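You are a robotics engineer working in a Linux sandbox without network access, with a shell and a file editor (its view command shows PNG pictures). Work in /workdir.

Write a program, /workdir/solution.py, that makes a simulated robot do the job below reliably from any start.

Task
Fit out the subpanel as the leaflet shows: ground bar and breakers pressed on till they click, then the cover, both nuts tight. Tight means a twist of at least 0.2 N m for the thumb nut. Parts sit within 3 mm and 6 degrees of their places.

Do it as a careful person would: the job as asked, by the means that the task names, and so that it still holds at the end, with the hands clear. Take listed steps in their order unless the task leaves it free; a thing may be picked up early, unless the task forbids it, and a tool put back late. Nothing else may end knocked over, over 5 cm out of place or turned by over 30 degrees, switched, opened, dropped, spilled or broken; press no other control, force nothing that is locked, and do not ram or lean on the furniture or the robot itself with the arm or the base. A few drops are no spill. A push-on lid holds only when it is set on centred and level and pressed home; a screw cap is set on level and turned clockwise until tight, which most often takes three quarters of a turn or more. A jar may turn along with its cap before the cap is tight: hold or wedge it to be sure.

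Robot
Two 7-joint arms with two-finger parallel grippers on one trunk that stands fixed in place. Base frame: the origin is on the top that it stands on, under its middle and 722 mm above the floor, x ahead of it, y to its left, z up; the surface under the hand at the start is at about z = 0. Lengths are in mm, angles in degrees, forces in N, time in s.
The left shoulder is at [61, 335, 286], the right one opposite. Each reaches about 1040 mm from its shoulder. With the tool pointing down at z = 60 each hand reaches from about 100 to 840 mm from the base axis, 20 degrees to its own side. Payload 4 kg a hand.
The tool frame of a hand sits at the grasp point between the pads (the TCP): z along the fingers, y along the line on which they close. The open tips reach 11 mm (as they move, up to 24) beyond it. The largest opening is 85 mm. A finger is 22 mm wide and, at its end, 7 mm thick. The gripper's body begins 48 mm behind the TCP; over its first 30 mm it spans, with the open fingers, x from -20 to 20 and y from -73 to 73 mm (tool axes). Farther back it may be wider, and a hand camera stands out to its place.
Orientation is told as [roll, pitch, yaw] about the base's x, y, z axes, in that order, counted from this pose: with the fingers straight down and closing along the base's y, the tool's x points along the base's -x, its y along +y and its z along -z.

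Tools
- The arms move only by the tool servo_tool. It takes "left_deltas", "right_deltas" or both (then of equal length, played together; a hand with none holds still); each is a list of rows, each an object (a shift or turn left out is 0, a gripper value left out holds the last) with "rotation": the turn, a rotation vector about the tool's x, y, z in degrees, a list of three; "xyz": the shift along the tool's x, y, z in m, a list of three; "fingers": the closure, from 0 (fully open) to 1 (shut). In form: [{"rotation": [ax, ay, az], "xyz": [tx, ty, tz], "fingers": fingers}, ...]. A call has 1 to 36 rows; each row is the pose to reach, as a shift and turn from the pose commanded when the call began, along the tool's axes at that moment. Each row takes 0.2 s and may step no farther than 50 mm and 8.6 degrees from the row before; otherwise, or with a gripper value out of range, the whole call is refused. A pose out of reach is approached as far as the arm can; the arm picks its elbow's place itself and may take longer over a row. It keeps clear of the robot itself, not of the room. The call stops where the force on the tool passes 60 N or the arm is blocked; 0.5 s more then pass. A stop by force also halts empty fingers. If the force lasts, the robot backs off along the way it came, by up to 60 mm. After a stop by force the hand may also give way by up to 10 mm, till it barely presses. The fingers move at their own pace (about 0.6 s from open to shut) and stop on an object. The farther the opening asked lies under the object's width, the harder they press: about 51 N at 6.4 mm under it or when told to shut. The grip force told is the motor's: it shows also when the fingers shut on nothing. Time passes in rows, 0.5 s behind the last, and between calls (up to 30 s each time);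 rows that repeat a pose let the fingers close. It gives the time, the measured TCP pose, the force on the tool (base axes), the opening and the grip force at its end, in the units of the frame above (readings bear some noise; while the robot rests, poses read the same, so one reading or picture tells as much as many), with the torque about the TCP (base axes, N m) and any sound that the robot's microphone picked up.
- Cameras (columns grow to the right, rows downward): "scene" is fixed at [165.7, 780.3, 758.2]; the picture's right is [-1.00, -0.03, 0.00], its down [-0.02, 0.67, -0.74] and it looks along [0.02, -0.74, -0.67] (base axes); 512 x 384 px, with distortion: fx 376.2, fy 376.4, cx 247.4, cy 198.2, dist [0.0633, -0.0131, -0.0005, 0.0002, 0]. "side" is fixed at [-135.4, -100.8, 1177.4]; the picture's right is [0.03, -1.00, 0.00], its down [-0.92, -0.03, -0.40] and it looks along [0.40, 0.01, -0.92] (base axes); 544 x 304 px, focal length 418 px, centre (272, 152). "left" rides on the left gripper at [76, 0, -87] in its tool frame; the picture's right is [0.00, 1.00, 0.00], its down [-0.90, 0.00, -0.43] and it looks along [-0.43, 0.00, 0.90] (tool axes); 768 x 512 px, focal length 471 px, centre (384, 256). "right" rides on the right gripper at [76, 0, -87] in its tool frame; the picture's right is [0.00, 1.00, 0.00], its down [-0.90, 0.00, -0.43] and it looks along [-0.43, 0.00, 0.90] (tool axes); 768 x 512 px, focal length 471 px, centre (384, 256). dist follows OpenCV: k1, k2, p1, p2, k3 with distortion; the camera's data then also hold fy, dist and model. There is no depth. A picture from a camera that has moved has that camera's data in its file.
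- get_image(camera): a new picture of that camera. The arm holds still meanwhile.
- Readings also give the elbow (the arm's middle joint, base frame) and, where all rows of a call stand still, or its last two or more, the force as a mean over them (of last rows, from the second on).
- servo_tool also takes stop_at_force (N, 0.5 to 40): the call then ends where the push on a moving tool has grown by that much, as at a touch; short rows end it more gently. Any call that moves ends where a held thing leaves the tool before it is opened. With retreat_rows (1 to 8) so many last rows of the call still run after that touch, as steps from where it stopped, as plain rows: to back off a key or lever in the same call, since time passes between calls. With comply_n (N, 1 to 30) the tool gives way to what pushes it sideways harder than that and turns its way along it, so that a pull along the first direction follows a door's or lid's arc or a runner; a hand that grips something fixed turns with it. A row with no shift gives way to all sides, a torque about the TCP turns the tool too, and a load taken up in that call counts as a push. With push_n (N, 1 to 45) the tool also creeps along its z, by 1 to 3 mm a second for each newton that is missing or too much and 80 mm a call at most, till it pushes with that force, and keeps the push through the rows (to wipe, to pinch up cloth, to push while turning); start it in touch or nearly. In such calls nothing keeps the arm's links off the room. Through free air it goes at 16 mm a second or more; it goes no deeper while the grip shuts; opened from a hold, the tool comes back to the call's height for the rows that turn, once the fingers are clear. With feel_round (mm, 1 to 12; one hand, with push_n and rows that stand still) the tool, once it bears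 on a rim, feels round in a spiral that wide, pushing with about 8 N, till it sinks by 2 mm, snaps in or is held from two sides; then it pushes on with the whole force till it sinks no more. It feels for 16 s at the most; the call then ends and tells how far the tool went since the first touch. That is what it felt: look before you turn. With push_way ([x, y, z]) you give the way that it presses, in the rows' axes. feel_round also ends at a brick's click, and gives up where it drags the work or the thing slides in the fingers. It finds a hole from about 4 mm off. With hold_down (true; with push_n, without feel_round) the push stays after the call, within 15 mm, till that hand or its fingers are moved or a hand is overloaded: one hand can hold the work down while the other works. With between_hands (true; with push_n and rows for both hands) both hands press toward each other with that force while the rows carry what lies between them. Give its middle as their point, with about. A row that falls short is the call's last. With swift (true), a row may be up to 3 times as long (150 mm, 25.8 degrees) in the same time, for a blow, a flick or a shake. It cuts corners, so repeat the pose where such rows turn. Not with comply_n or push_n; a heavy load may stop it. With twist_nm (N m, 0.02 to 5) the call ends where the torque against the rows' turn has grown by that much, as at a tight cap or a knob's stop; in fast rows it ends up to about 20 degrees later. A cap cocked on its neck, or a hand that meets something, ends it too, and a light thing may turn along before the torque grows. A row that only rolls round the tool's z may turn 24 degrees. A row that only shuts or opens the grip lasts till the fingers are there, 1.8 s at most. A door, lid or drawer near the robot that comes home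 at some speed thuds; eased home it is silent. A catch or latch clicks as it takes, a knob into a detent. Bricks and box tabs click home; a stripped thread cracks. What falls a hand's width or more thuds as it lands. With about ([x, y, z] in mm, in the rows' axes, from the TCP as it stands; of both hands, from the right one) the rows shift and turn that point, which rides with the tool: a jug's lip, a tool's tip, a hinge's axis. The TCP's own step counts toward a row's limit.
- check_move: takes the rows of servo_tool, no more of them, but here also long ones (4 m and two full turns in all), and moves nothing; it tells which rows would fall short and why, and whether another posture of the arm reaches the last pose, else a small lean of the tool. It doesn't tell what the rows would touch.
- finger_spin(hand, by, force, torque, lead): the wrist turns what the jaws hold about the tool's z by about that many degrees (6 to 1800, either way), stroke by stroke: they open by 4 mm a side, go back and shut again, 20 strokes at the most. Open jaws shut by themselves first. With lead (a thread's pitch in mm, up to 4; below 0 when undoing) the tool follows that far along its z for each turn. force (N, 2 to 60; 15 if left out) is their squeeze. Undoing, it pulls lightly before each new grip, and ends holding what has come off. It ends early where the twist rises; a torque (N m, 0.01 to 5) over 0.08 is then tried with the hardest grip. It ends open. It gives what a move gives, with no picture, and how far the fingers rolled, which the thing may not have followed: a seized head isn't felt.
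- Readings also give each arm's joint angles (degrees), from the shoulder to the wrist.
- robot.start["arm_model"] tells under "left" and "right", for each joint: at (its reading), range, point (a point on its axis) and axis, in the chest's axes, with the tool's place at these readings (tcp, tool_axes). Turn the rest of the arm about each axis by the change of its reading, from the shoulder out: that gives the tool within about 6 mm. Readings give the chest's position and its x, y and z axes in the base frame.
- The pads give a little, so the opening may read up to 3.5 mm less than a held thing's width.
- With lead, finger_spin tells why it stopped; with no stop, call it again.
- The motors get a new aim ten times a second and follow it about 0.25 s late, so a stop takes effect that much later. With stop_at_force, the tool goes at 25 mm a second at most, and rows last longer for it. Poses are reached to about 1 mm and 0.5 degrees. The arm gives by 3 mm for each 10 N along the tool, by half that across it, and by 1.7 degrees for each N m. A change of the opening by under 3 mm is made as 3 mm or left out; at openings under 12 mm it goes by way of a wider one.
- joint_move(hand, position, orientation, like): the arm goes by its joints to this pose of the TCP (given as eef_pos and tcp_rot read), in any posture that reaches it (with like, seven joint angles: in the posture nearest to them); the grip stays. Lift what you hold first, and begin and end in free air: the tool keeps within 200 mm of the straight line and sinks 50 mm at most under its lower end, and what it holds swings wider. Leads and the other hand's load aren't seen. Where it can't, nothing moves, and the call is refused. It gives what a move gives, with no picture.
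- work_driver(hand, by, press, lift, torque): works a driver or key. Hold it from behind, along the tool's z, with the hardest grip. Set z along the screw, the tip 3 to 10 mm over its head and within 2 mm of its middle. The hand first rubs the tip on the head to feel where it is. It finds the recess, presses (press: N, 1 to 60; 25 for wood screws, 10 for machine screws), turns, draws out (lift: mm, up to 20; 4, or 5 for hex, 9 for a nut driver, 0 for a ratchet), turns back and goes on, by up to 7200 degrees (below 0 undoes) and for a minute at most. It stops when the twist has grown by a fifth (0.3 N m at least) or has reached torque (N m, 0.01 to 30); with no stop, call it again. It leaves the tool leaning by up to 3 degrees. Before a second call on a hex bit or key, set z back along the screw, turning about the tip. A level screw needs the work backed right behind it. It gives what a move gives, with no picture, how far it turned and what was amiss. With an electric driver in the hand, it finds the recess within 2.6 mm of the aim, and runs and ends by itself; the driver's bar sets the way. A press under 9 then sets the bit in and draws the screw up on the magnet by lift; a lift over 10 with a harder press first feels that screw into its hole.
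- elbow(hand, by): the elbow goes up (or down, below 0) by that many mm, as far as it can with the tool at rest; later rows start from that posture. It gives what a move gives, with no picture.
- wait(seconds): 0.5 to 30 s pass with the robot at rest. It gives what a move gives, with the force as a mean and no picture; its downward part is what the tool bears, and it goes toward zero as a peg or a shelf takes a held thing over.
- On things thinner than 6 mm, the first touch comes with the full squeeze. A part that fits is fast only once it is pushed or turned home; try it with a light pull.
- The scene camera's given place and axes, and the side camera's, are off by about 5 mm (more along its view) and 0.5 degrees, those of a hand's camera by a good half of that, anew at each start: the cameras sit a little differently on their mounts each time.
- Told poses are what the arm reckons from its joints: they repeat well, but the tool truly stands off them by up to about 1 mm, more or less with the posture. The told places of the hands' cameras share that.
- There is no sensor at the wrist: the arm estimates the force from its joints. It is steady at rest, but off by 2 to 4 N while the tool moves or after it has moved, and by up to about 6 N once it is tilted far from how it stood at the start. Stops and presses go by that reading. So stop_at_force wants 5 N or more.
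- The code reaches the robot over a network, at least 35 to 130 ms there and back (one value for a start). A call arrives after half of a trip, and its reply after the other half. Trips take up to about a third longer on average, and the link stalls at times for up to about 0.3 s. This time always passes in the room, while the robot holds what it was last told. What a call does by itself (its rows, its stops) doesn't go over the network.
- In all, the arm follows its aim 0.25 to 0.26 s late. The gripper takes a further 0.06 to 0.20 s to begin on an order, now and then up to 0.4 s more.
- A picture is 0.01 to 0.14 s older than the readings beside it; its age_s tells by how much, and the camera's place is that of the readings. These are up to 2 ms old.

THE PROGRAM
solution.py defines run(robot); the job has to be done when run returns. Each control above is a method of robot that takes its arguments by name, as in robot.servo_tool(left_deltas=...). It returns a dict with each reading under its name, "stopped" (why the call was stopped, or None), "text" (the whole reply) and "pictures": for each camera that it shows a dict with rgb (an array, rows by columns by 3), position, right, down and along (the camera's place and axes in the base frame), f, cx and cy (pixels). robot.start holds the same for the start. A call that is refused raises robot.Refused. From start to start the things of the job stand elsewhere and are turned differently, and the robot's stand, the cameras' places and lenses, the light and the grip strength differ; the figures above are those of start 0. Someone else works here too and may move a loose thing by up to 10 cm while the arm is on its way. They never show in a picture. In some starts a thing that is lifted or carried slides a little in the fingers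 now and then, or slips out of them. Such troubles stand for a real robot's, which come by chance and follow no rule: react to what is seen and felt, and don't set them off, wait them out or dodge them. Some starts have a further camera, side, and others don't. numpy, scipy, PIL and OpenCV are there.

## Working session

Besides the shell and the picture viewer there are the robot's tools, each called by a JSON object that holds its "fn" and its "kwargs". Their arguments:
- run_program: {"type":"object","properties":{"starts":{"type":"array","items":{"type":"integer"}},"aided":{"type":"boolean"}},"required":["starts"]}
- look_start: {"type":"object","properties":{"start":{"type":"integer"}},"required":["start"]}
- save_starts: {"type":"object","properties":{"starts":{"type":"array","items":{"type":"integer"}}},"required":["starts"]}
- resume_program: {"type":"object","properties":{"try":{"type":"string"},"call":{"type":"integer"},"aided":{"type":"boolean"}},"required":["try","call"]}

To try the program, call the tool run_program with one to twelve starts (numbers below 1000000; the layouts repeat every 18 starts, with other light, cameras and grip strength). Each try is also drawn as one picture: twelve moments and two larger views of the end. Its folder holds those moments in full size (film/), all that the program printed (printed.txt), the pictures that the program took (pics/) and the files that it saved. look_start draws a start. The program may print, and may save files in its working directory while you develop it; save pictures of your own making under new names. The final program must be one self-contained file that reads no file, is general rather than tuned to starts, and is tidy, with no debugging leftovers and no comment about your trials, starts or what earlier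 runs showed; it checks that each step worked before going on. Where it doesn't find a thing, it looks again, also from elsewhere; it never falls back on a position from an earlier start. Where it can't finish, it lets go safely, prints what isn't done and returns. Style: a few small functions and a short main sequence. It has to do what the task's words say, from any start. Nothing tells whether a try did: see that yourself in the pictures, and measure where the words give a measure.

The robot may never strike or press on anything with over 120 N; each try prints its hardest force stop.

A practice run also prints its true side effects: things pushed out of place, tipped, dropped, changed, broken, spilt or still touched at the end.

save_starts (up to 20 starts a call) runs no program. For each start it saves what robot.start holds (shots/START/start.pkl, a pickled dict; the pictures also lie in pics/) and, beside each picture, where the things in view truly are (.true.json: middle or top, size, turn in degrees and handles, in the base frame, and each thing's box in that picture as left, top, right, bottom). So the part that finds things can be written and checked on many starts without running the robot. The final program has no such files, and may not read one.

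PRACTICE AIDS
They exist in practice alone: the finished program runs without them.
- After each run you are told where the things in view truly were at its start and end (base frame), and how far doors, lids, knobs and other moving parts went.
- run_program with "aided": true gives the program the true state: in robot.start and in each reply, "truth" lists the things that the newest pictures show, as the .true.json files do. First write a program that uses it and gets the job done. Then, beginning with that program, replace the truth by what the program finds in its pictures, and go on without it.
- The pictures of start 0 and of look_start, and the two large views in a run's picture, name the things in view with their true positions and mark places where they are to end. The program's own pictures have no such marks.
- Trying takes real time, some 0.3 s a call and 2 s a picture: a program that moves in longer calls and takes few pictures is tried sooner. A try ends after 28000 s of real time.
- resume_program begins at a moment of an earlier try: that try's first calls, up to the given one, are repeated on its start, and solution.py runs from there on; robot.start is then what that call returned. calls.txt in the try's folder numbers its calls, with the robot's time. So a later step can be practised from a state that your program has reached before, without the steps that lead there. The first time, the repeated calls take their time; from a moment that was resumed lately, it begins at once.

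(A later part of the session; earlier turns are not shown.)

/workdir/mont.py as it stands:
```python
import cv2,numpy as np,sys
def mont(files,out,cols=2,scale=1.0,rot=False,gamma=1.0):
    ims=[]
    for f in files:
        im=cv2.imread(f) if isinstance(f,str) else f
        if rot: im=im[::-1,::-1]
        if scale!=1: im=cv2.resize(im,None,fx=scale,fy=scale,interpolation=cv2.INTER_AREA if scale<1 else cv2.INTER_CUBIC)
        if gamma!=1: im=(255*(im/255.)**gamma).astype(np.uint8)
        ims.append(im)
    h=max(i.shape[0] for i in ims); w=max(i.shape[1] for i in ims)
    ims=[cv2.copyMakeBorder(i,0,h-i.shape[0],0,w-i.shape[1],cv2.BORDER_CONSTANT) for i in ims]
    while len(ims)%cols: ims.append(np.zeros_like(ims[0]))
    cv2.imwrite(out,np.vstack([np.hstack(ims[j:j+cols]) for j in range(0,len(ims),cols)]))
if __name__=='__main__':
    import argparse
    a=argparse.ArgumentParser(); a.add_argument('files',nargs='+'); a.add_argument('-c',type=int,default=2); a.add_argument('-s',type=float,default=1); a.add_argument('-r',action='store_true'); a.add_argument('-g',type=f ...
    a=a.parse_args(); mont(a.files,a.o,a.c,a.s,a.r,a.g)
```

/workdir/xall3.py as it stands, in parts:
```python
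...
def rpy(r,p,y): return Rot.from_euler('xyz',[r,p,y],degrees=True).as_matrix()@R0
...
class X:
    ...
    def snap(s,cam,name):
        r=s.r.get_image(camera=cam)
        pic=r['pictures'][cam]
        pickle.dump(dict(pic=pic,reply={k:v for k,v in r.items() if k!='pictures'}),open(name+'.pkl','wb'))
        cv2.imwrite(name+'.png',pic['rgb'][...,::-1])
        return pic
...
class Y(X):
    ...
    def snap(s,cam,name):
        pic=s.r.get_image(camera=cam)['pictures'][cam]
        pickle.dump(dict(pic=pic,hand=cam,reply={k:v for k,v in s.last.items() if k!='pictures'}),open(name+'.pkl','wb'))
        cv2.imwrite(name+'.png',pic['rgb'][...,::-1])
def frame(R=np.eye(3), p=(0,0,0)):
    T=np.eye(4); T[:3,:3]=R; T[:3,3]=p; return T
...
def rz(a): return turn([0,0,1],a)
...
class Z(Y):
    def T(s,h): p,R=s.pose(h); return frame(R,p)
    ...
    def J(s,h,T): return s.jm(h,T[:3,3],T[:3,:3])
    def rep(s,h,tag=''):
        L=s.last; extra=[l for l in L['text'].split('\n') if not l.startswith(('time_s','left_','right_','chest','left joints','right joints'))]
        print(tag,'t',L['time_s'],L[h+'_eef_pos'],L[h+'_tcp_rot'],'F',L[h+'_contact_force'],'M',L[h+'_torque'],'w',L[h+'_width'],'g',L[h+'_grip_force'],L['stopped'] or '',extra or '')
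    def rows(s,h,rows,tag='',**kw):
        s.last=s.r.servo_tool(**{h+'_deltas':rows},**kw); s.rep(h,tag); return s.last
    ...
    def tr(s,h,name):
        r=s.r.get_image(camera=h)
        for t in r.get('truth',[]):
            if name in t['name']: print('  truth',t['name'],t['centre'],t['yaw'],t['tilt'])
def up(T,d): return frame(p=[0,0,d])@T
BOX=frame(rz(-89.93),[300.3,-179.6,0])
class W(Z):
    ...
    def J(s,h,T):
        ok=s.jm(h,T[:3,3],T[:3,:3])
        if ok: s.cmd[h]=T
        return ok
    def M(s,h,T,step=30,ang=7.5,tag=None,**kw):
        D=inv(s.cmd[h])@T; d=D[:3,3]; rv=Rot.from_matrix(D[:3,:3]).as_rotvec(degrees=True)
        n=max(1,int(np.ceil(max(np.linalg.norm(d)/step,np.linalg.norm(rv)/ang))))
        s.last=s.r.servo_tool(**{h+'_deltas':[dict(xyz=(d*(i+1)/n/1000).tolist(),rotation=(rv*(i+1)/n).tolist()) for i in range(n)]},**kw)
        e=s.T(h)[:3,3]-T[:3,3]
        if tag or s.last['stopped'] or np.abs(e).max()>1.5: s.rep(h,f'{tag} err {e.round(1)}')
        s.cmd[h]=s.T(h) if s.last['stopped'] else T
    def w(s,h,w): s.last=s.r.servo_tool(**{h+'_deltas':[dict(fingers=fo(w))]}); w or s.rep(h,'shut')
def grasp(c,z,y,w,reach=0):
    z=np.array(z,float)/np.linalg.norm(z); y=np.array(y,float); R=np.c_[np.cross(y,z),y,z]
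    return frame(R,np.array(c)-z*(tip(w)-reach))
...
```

```bash
cd /workdir; d=$(ls -d runs/*|tail -1); grep -v '^jm' $d/printed.txt | sed -e "s/\['hardest[^']*', 'stops so far: .'\]//" -e 's/the force on the tool changed.*//' -e 's/ M \[[^]]*\]//' | cut -c1-210 | head -62
```

```text
down err [-0.4 -0.3 -0. ] t 8.7 [333.2, 144.5, 20.2] [-0.2, 45.0, 48.4] F [0.6, 1.6, 0.5] w 85.3 g 0.1  
shut t 10.3 [333.5, 144.9, 20.1] [-0.2, 44.9, 48.4] F [0.9, 2.7, -0.6] w 72.1 g 50.3  
refused left [339. 152. 105.] [  2.  41.   0. 111. -37.  66. -23.] it found no way there; nothing moved
refused left [339. 152. 105.] [ 22.  44.  29. 112. -49.  78.  -9.] it found no way there; nothing moved
refused left [339. 152. 105.] [  2.  41.   0. 111. 143. -66. 157.] it found no way there; nothing moved
None err [ 6.2  4.4 24.3] t 16.5 [345.6, 156.6, 65.5] [-35.8, -26.2, -71.6] F [0.5, 0.6, -5.7] w 72.1 g 50.8 stopped in row 19 (left hand): the arm was blocked (upper arm on something outside); the commanded po
set err [15.7 13.2 40.5] t 17.4 [355.1, 165.4, 71.7] [-32.5, -26.5, -73.3] F [-0.1, 1.6, -1.4] w 72.1 g 50.0 stopped in row 2 (left hand): the arm was blocked (upper arm on something outside); the commanded pos
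None err [ 19.3  17.2 -48.4] t 19.3 [358.7, 169.4, 76.8] [-30.5, -27.4, -74.9] F [0.7, 2.4, 0.2] w 85.3 g 0.0 stopped in row 2 (left hand): the arm was blocked; the commanded pose is now the measured one ['left
  truth fifteen amp breaker [453.0, -34.0, 12.0] -130.0 90
  truth fifteen amp breaker [134.0, 181.0, 12.0] 170.0 90
  truth fifteen amp breaker [347.0, 165.0, 37.0] 96.0 0
down err [ 0.3 -0.1 -0.1] t 31.1 [502.0, 130.9, 25.6] [-0.1, 45.1, 115.7] F [1.8, 0.4, 1.0] w 45.9 g 0.0  
shut t 32.7 [502.0, 131.0, 26.0] [-0.1, 45.1, 115.7] F [3.7, 0.5, 1.8] w 32.1 g 50.5  
[[  0.     0.44   0.9  435.61]
 [ -0.    -0.9    0.44 163.01]
 [  1.    -0.     0.    60.  ]
 [  0.     0.     0.     1.  ]] [[ 3.1000e-01 -9.0000e-01 -3.1000e-01  4.5774e+02]
 [-6.4000e-01 -4.4000e-01  6.4000e-01  1.5405e+02]
 [-7.1000e-01 -0.0000e+00 -7.1000e-01  9.1730e+01]
 [ 0.0000e+00  0.0000e+00  0.0000e+00  1.0000e+00]]
set err [0.4 0.  4.5] t 43.8 [458.1, 154.1, 92.2] [0.2, -44.9, 116.0] F [1.1, -0.9, 0.6] w 32.1 g 50.3 stopped in row 5 (left hand): 
  truth ground bar [450.0, 170.0, 60.0] 26.0 90
down err [-0.3  0.5 -0. ] t 56.4 [468.9, 179.8, 77.3] [0.2, 45.2, 25.8] F [2.5, 2.4, -1.5] w 35.9 g 0.1  
shut t 57.5 [469.1, 179.7, 77.5] [0.1, 45.1, 25.8] F [2.6, 2.5, -1.0] w 11.9 g 50.7  
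set err [-0.2 -0.1  4.5] t 70.4 [434.2, 162.3, 37.8] [0.0, -44.9, 25.9] F [0.7, 2.2, 2.4] w 11.9 g 50.5 stopped in row 5 (left hand): 
  truth ground bar [450.0, 170.0, 16.0] -154.0 0
down err [ 0.  -0.3 -0.8] t 79.5 [450.0, 169.7, 39.7] [-0.2, -0.1, -154.1] F [-0.2, 0.5, 0.5] w 35.9 g 0.1  
shut t 80.6 [449.9, 169.7, 40.1] [-0.1, -0.1, -154.1] F [-0.9, 0.4, 1.3] w 11.9 g 50.8  
touch err [-0.4 -0.8  8.2] t 91.8 [349.9, -180.3, 45.7] [0.2, 0.2, -90.0] F [0.2, 1.2, 1.3] w 11.9 g 50.8 stopped in row 9 (left hand): 
step err [0.1 0.1 2. ] t 92.5 [350.0, -180.2, 45.7] [0.3, 0.1, -90.1] F [-0.9, -0.3, 2.7] w 11.9 g 50.9  
step err [0.1 0.1 4. ] t 93.3 [350.0, -180.2, 45.7] [0.4, 0.1, -90.0] F [-1.2, 2.1, 6.8] w 11.9 g 50.9  
step err [0.1 0.  6. ] t 94.0 [350.0, -180.3, 45.7] [0.4, -0.1, -90.0] F [-1.8, 1.7, 9.4] w 11.9 g 51.0  
step err [0.1 0.  8. ] t 94.8 [350.0, -180.3, 45.7] [0.4, -0.1, -90.0] F [-2.5, 3.0, 12.7] w 11.9 g 51.1  
step err [ 0.1  0.  10. ] t 95.5 [350.0, -180.3, 45.7] [0.4, -0.1, -90.0] F [-3.1, 4.4, 16.0] w 11.9 g 50.6  
step err [ 0.1  0.  12. ] t 96.3 [350.0, -180.3, 45.7] [0.4, -0.1, -90.0] F [-3.9, 5.7, 19.3] w 11.9 g 50.6  
step err [ 0.1 -0.1 13.9] t 97.0 [350.0, -180.4, 45.6] [0.5, -0.2, -89.9] F [-4.5, 6.8, 22.6] w 11.9 g 51.0  
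step err [ 0.1 -0.1 15.8] t 97.8 [350.0, -180.4, 45.5] [0.6, -0.2, -89.9] F [-5.5, 8.4, 25.9] w 11.9 g 51.0  
 t 99.5 [348.2, -180.5, 47.4] [0.5, -0.2, -90.1] F [-3.8, 0.9, 2.1] w 21.3 g 0.0  
  truth ground bar [350.0, -180.0, 21.0] -90.0 0
down err [-0.   0.6 -0.1] t 118.6 [298.0, -468.3, 41.4] [-0.1, 0.0, 26.3] F [-0.9, -0.3, -0.7] w 30.5 g 0.0  
shut t 119.8 [298.0, -468.4, 41.5] [-0.1, 0.0, 26.3] F [-0.7, -0.1, -0.4] w 11.9 g 50.2  
lift err [-0.2 -0.2  0.7] t 121.5 [297.8, -469.1, 172.2] [0.0, 0.0, 26.3] F [-0.4, -0.4, -5.3] w 11.9 g 51.0  
pre err [ 0.2 -0.5  0.3] t 128.2 [313.0, -180.1, 117.8] [0.1, -0.1, -90.0] F [-2.0, -1.4, -4.8] w 11.9 g 51.1  
set err [-0.3 -0.4 21. ] t 129.8 [312.5, -180.0, 112.5] [0.0, -0.1, -90.0] F [-1.1, 0.8, -5.3] w 11.9 g 50.6 stopped in row 5 (right hand): 
  truth panel cover [303.0, -186.0, 94.0] -90.0 11
down err [-0.1  0.2 -0.3] t 145.6 [397.5, 244.5, 28.8] [0.0, -0.1, -55.8] F [1.6, 1.4, -0.1] w 44.8 g 0.1  
shut t 146.9 [397.4, 244.5, 29.0] [0.1, -0.1, -55.8] F [1.6, 1.5, -0.3] w 0.0 g 40.7  
set err [ 0.7  0.1 13.6] t 153.9 [300.8, -50.3, 108.7] [0.2, 0.2, -89.8] F [0.4, 1.7, 0.7] w 0.0 g 41.1 stopped in row 6 (left hand): 
  truth thumb nut [531.0, 210.0, 9.0] -15.0 0
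  truth thumb nut [384.0, 266.0, 9.0] -41.0 0
spin t 156.0 [300.7, -50.4, 108.8] [0.2, 0.2, -89.8] F [0.3, 1.6, 0.4] w 0.0 g 41.1 the jaws are shut, and hold nothing ['hardest press of base, trunk or arm so far: 158 N', 'stops so far: 3', 'fingers rolled: 
  truth thumb nut [531.0, 210.0, 9.0] -15.0 0
  truth thumb nut [384.0, 266.0, 9.0] -41.0 0
spin t 158.1 [300.7, -50.4, 108.8] [0.2, 0.2, -89.8] F [0.2, 1.6, 0.4] w 0.0 g 41.0 the jaws are shut, and hold nothing ['hardest press of base, trunk or arm so far: 158 N', 'stops so far: 3', 'fingers rolled: 
  truth thumb nut [531.0, 210.0, 9.0] -15.0 0
  truth thumb nut [384.0, 266.0, 9.0] -41.0 0
spin t 160.2 [300.7, -50.4, 108.8] [0.2, 0.2, -89.8] F [0.2, 1.5, 0.5] w 0.0 g 41.0 the jaws are shut, and hold nothing ['hardest press of base, trunk or arm so far: 158 N', 'stops so far: 3', 'fingers rolled: 
  truth thumb nut [531.0, 210.0, 9.0] -15.0 0
  truth thumb nut [384.0, 266.0, 9.0] -41.0 0
spin t 162.3 [300.7, -50.4, 108.8] [0.2, 0.2, -89.8] F [0.2, 1.6, 0.5] w 0.0 g 40.9 the jaws are shut, and hold nothing ['hardest press of base, trunk or arm so far: 158 N', 'stops so far: 3', 'fingers rolled: 
  truth thumb nut [531.0, 210.0, 9.0] -15.0 0
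  truth thumb nut [384.0, 266.0, 9.0] -41.0 0
```

View /workdir/runs/006_start0/film.png

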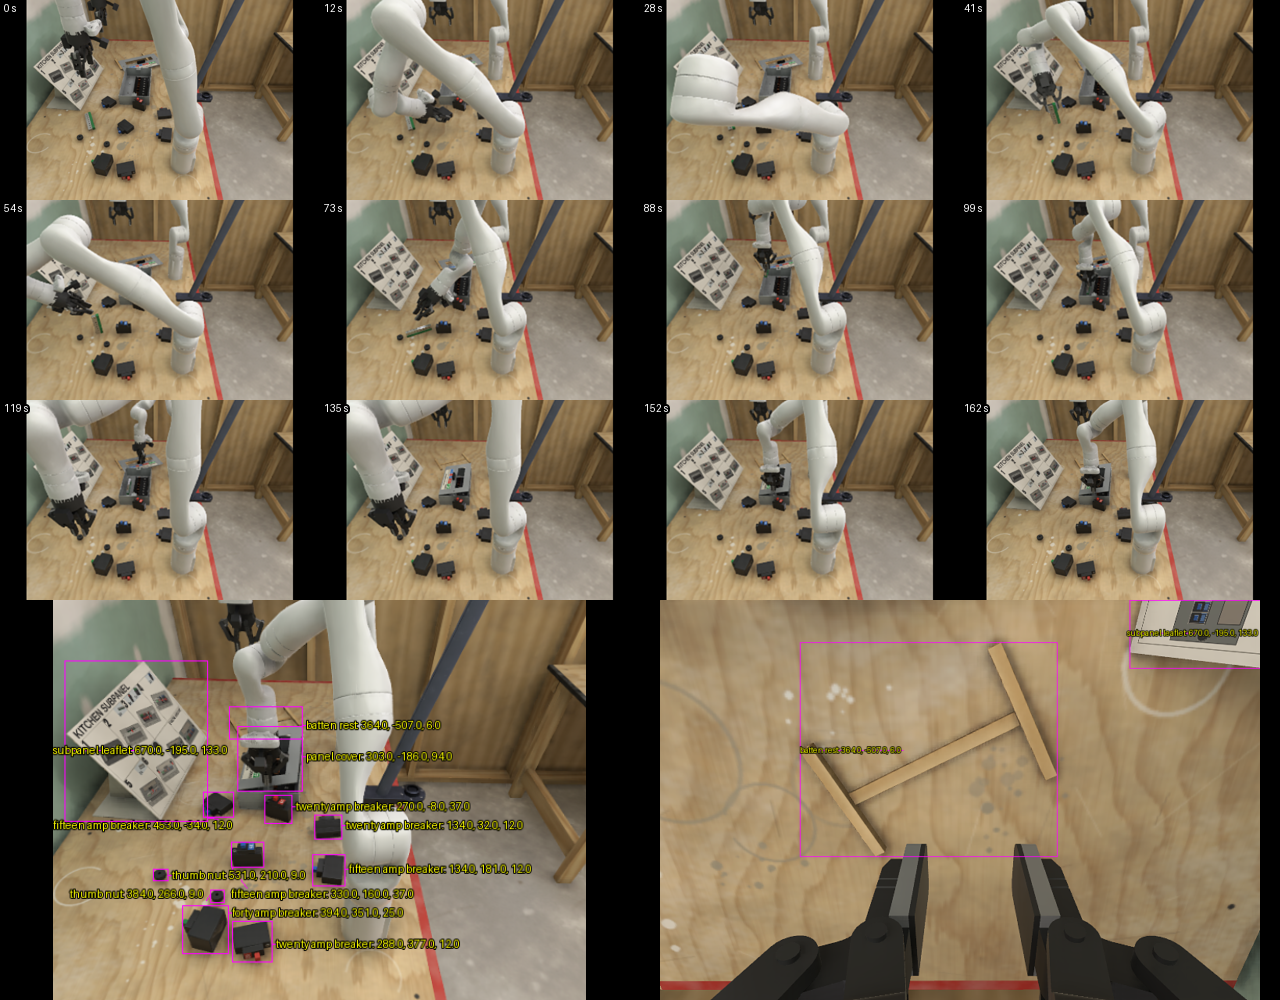

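```bash
cd /workdir/runs/006_start0; python3 ../../mont.py hov.png held.png hovb.png heldb.png hovc.png heldc.png heldd.png prebar.png donebar.png hovcov.png heldcov.png precov.png -c 4 -s .52 -g .75; grep -n get_image calls.txt | sed -n '12,22p' | tr '\n' ';'
```

```text
43:43 72.9 s get_image;45:45 77.7 s get_image;49:49 82.2 s get_image;52:52 89.5 s get_image;65:65 101.1 s get_image;66:66 101.2 s get_image;70:70 116.6 s get_image;74:74 121.5 s get_image;77:77 128.2 s get_image;81:81 132.6 s get_image;82:82 132.7 s get_image;
```

View /workdir/v/m.png

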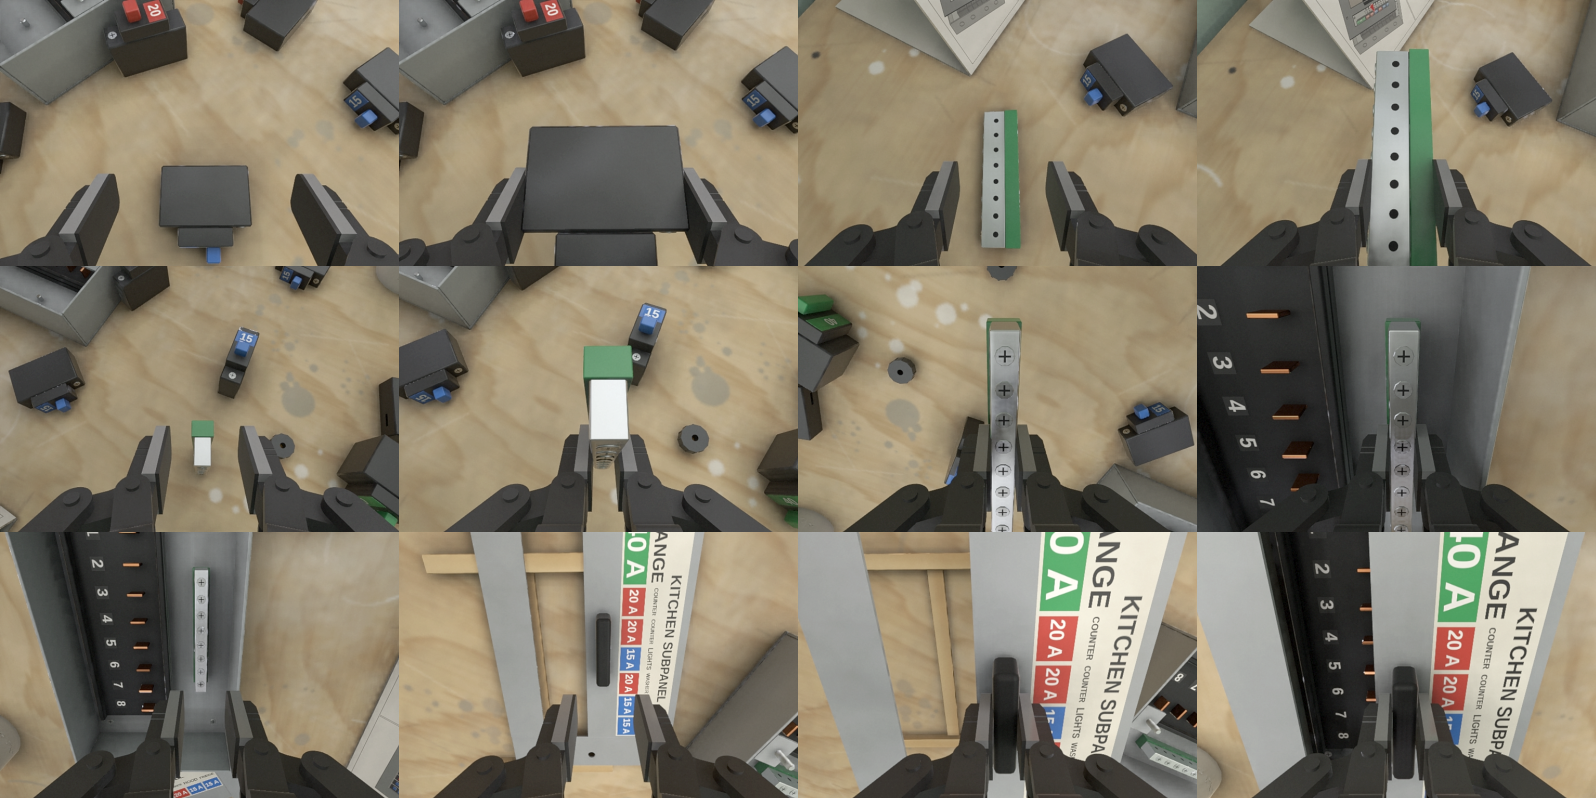

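```bash
cd /workdir
sed -i "s/'chest','left joints'/'chest','hardest','stops so','stopped','left joints'/; s/L\['stopped'\] or '',extra/(L['stopped'] or '')[:150].replace('the force on the tool changed by as much as was asked; the commanded pose now lies on','F'),extra/" xall3.py
cp xall3.py solution.py; cat >> solution.py <<'E'
def run(robot):
    x=W(robot); h='left'; x.cmd[h]=x.T(h)
    U=frame(rz(25.9+180),[450,170,0])
    G=grasp([0,0,22],[0,0,-1],[0,1,0],12)
    x.M(h,U@G,15,tag='down'); x.w(h,0); x.M(h,up(U@G,140))
    S=BOX@frame(p=[0,50,0])@G
    x.J(h,up(S,130)); x.M(h,up(S,16)); x.M(h,up(S,-3),2,tag='touch',stop_at_force=6)
    for i in range(10):
        x.M(h,up(x.cmd[h],-3),tag='step')
        if x.last[h+'_contact_force'][2]>45 or 'heard' in x.last['text']: break
    x.M(h,x.T(h)); x.w(h,20); x.rep(h); x.M(h,up(S,130)); x.tr(h,'bar')
    x.J(h,frame(rpy(0,0,90),[400,400,300]))
    h='right'; C=frame(rz(26.37),[303.6,-480.1,12]); G=grasp([0,12.5,5],[0,0,-1],[0,1,0],12)
    x.w(h,30); x.J(h,up(C@G,90)); x.M(h,C@G,15,tag='down'); x.w(h,0); x.M(h,up(C@G,130),tag='lift'); x.snap(h,'heldcov')
    S=up(BOX,66)@G
    x.J(h,up(S,80)); x.M(h,up(S,22),tag='pre'); x.tr(h,'cover'); x.M(h,up(S,-4),2,tag='set',stop_at_force=5); x.tr(h,'cover')
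    x.rows(h,[{}]*3,'feel',push_n=8,feel_round=3); x.tr(h,'cover'); x.cmd[h]=x.T(h)
    x.w(h,30); x.M(h,up(S,120)); x.snap(h,'donecov'); x.tr(h,'cover')
    x.J(h,frame(rpy(0,0,-90),[400,-450,300]))
    h='left'; N=frame(rz(0),[531,210,0]); G=grasp([0,0,5],[0,0,-1],[0,1,0],25)
    x.w(h,45); x.J(h,up(N@G,90)); x.M(h,N@G,15,tag='down'); x.w(h,0); x.M(h,up(N@G,140)); x.snap(h,'heldnut')
    S=BOX@frame(rz(0),[-129.2,0,68])@G
    x.J(h,up(S,80)); x.M(h,up(S,20)); x.snap(h,'prenut'); x.M(h,up(S,-2),2,tag='set',stop_at_force=6); x.tr(h,'nut')
    for i in range(4):
        x.last=robot.finger_spin(hand=h,by=720,force=15,torque=.3,lead=1.); x.rep(h,'spin'); x.tr(h,'nut')
    x.snap(h,'donenut')
E
```

```text
(no output)
```

{"fn": "resume_program", "kwargs": {"try": "006_start0", "call": 45, "aided": true}}

```text
start 0: the program ran to its end; ended at 173 s after 59 calls; force stops 0; side effects: wj front is still touched; picture: runs/007_start0/film.png
truly, at the start (base frame, mm): panel cover middle [303.0, -480.0, 24.0], turned 26.0 degrees; forty amp breaker middle [394.0, 351.0, 25.0], turned 162.0 degrees; twenty amp breaker middle [270.0, -8.0, 37.0], turned 68.0 degrees; twenty amp breaker middle [134.0, 32.0, 12.0], turned 96.0 degrees; fifteen amp breaker middle [453.0, -34.0, 12.0], turned -130.0 degrees; twenty amp breaker middle [288.0, 377.0, 12.0], turned -79.0 degrees; fifteen amp breaker middle [134.0, 181.0, 12.0], turned 170.0 degrees; fifteen amp breaker middle [333.0, 146.0, 12.0], turned -135.0 degrees; ground bar middle [516.0, 103.0, 8.0], turned 116.0 degrees; thumb nut middle [531.0, 210.0, 9.0], turned -15.0 degrees; thumb nut middle [397.0, 245.0, 9.0], turned -66.0 degrees; subpanel leaflet middle [670.0, -195.0, 133.0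], turned -94.0 degrees; batten rest middle [364.0, -507.0, 6.0], turned -63.0 degrees
truly, at the end (base frame, mm): panel cover middle [307.0, -187.0, 93.0], turned -91.0 degrees; forty amp breaker middle [394.0, 351.0, 25.0], turned 162.0 degrees; twenty amp breaker middle [270.0, -8.0, 37.0], turned 68.0 degrees; twenty amp breaker middle [134.0, 32.0, 12.0], turned 96.0 degrees; fifteen amp breaker middle [453.0, -34.0, 12.0], turned -130.0 degrees; twenty amp breaker middle [288.0, 377.0, 12.0], turned -79.0 degrees; fifteen amp breaker middle [134.0, 181.0, 12.0], turned 170.0 degrees; fifteen amp breaker middle [315.0, 247.0, 12.0], turned 126.0 degrees; ground bar middle [516.0, 103.0, 8.0], turned 116.0 degrees; thumb nut middle [579.0, 165.0, 9.0], turned -19.0 degrees; thumb nut middle [397.0, 245.0, 9.0], turned -66.0 degrees; batten rest middle [364.0, -507.0, 6.0], turned -63.0 degrees; subpanel leaflet middle [670.0, -195.0, 133.0], turned -94.0 degrees
[-0.3, -0.4, -90.2] F [-1.4, 1.3, -4.0] M [-0.25, -0.25, -0.01] w 11.9 g 51.0 stopped in row 5 (right hand): F the row's line, as far along as t 
  truth panel cover [301.0, -187.0, 94.0] -90.0 0
feel t 143.1 [316.6, -179.4, 111.8] [-0.1, 0.3, -90.6] F [-2.5, 2.3, 3.2] M [0.3, -0.26, 0.22] w 11.9 g 51.0  ['the right tool went since the first touch: [3.2, 0.6, -0.8]']
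  truth panel cover [304.0, -186.0, 94.0] -91.0 0
None err [-0.6 -0.1 -1.7] t 145.9 [312.2, -179.7, 213.8] [0.1, -0.2, -89.4] F [-0.8, 0.0, -1.9] M [0.09, -0.26, 0.02] w 30.5 g 0.0  
  truth panel cover [307.0, -187.0, 93.0] -91.0 11
jm right [ 400. -450.  300.] dq 38.0 dt 2.7 err [-0.3 -0.7 -0.3] qerr 1.1 fk [ 0.6 -0.2  0. ] 
jm left [531. 210. 119.] dq 69.0 dt 4.2 err [-0.1  0.   0.3] qerr 0.4 fk [ 0.3 -0.4  0.1] 
down err [-0.3  0.1 -0.2] t 155.7 [530.7, 210.1, 28.9] [-0.1, 0.1, 0.1] F [0.8, 0.6, 0.2] M [-0.2, -0.03, 0.21] w 44.8 g 0.0  
shut t 156.8 [530.8, 210.1, 29.2] [-0.1, 0.0, 0.1] F [0.5, 0.1, -0.6] M [-0.18, -0.01, 0.16] w 0.0 g 41.1  
jm left [300. -50. 177.] dq 47.0 dt 3.1 err [-0.1 -0.4 -0.1] qerr 1.4 fk [-0.2 -0.2 -0.3] 
set err [-0.  -0.2 13.9] t 164.9 [300.1, -50.6, 109.0] [0.0, 0.0, -90.0] F [1.0, 2.1, 0.0] M [-0.37, -0.04, 0.2] w 0.0 g 41.4 stopped in row 7 (left hand): F the row's line, as far along as th 
  truth thumb nut [579.0, 165.0, 9.0] -19.0 0
  truth thumb nut [397.0, 245.0, 9.0] -66.0 0
spin t 167.0 [300.0, -50.7, 109.1] [0.0, -0.1, -90.0] F [0.9, 1.3, -0.9] M [-0.4, -0.04, 0.21] w 0.0 g 41.3 the jaws are shut, and hold nothing ['fingers rolled: 0.0', 'strokes: 0']
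  truth thumb nut [579.0, 165.0, 9.0] -19.0 0
  truth thumb nut [397.0, 245.0, 9.0] -66.0 0
spin t 169.1 [300.1, -50.7, 109.1] [0.0, -0.1, -90.0] F [0.9, 1.3, -1.0] M [-0.38, -0.04, 0.2] w 0.0 g 40.7 the jaws are shut, and hold nothing ['fingers rolled: 0.0', 'strokes: 0']
  truth thumb nut [579.0, 165.0, 9.0] -19.0 0
  truth thumb nut [397.0, 245.0, 9.0] -66.0 0
spin t 171.2 [300.1, -50.7, 109.1] [0.0, -0.1, -90.0] F [1.0, 1.3, -0.9] M [-0.39, -0.04, 0.19] w 0.0 g 40.7 the jaws are shut, and hold nothing ['fingers rolled: 0.0', 'strokes: 0']
  truth thumb nut [579.0, 165.0, 9.0] -19.0 0
  truth thumb nut [397.0, 245.0, 9.0] -66.0 0
spin t 173.3 [300.1, -50.7, 109.1] [0.0, -0.1, -90.0] F [1.0, 1.3, -0.9] M [-0.38, -0.05, 0.19] w 0.0 g 40.7 the jaws are shut, and hold nothing ['fingers rolled: 0.0', 'strokes: 0']
  truth thumb nut [579.0, 165.0, 9.0] -19.0 0
  truth thumb nut [397.0, 245.0, 9.0] -66.0 0
```

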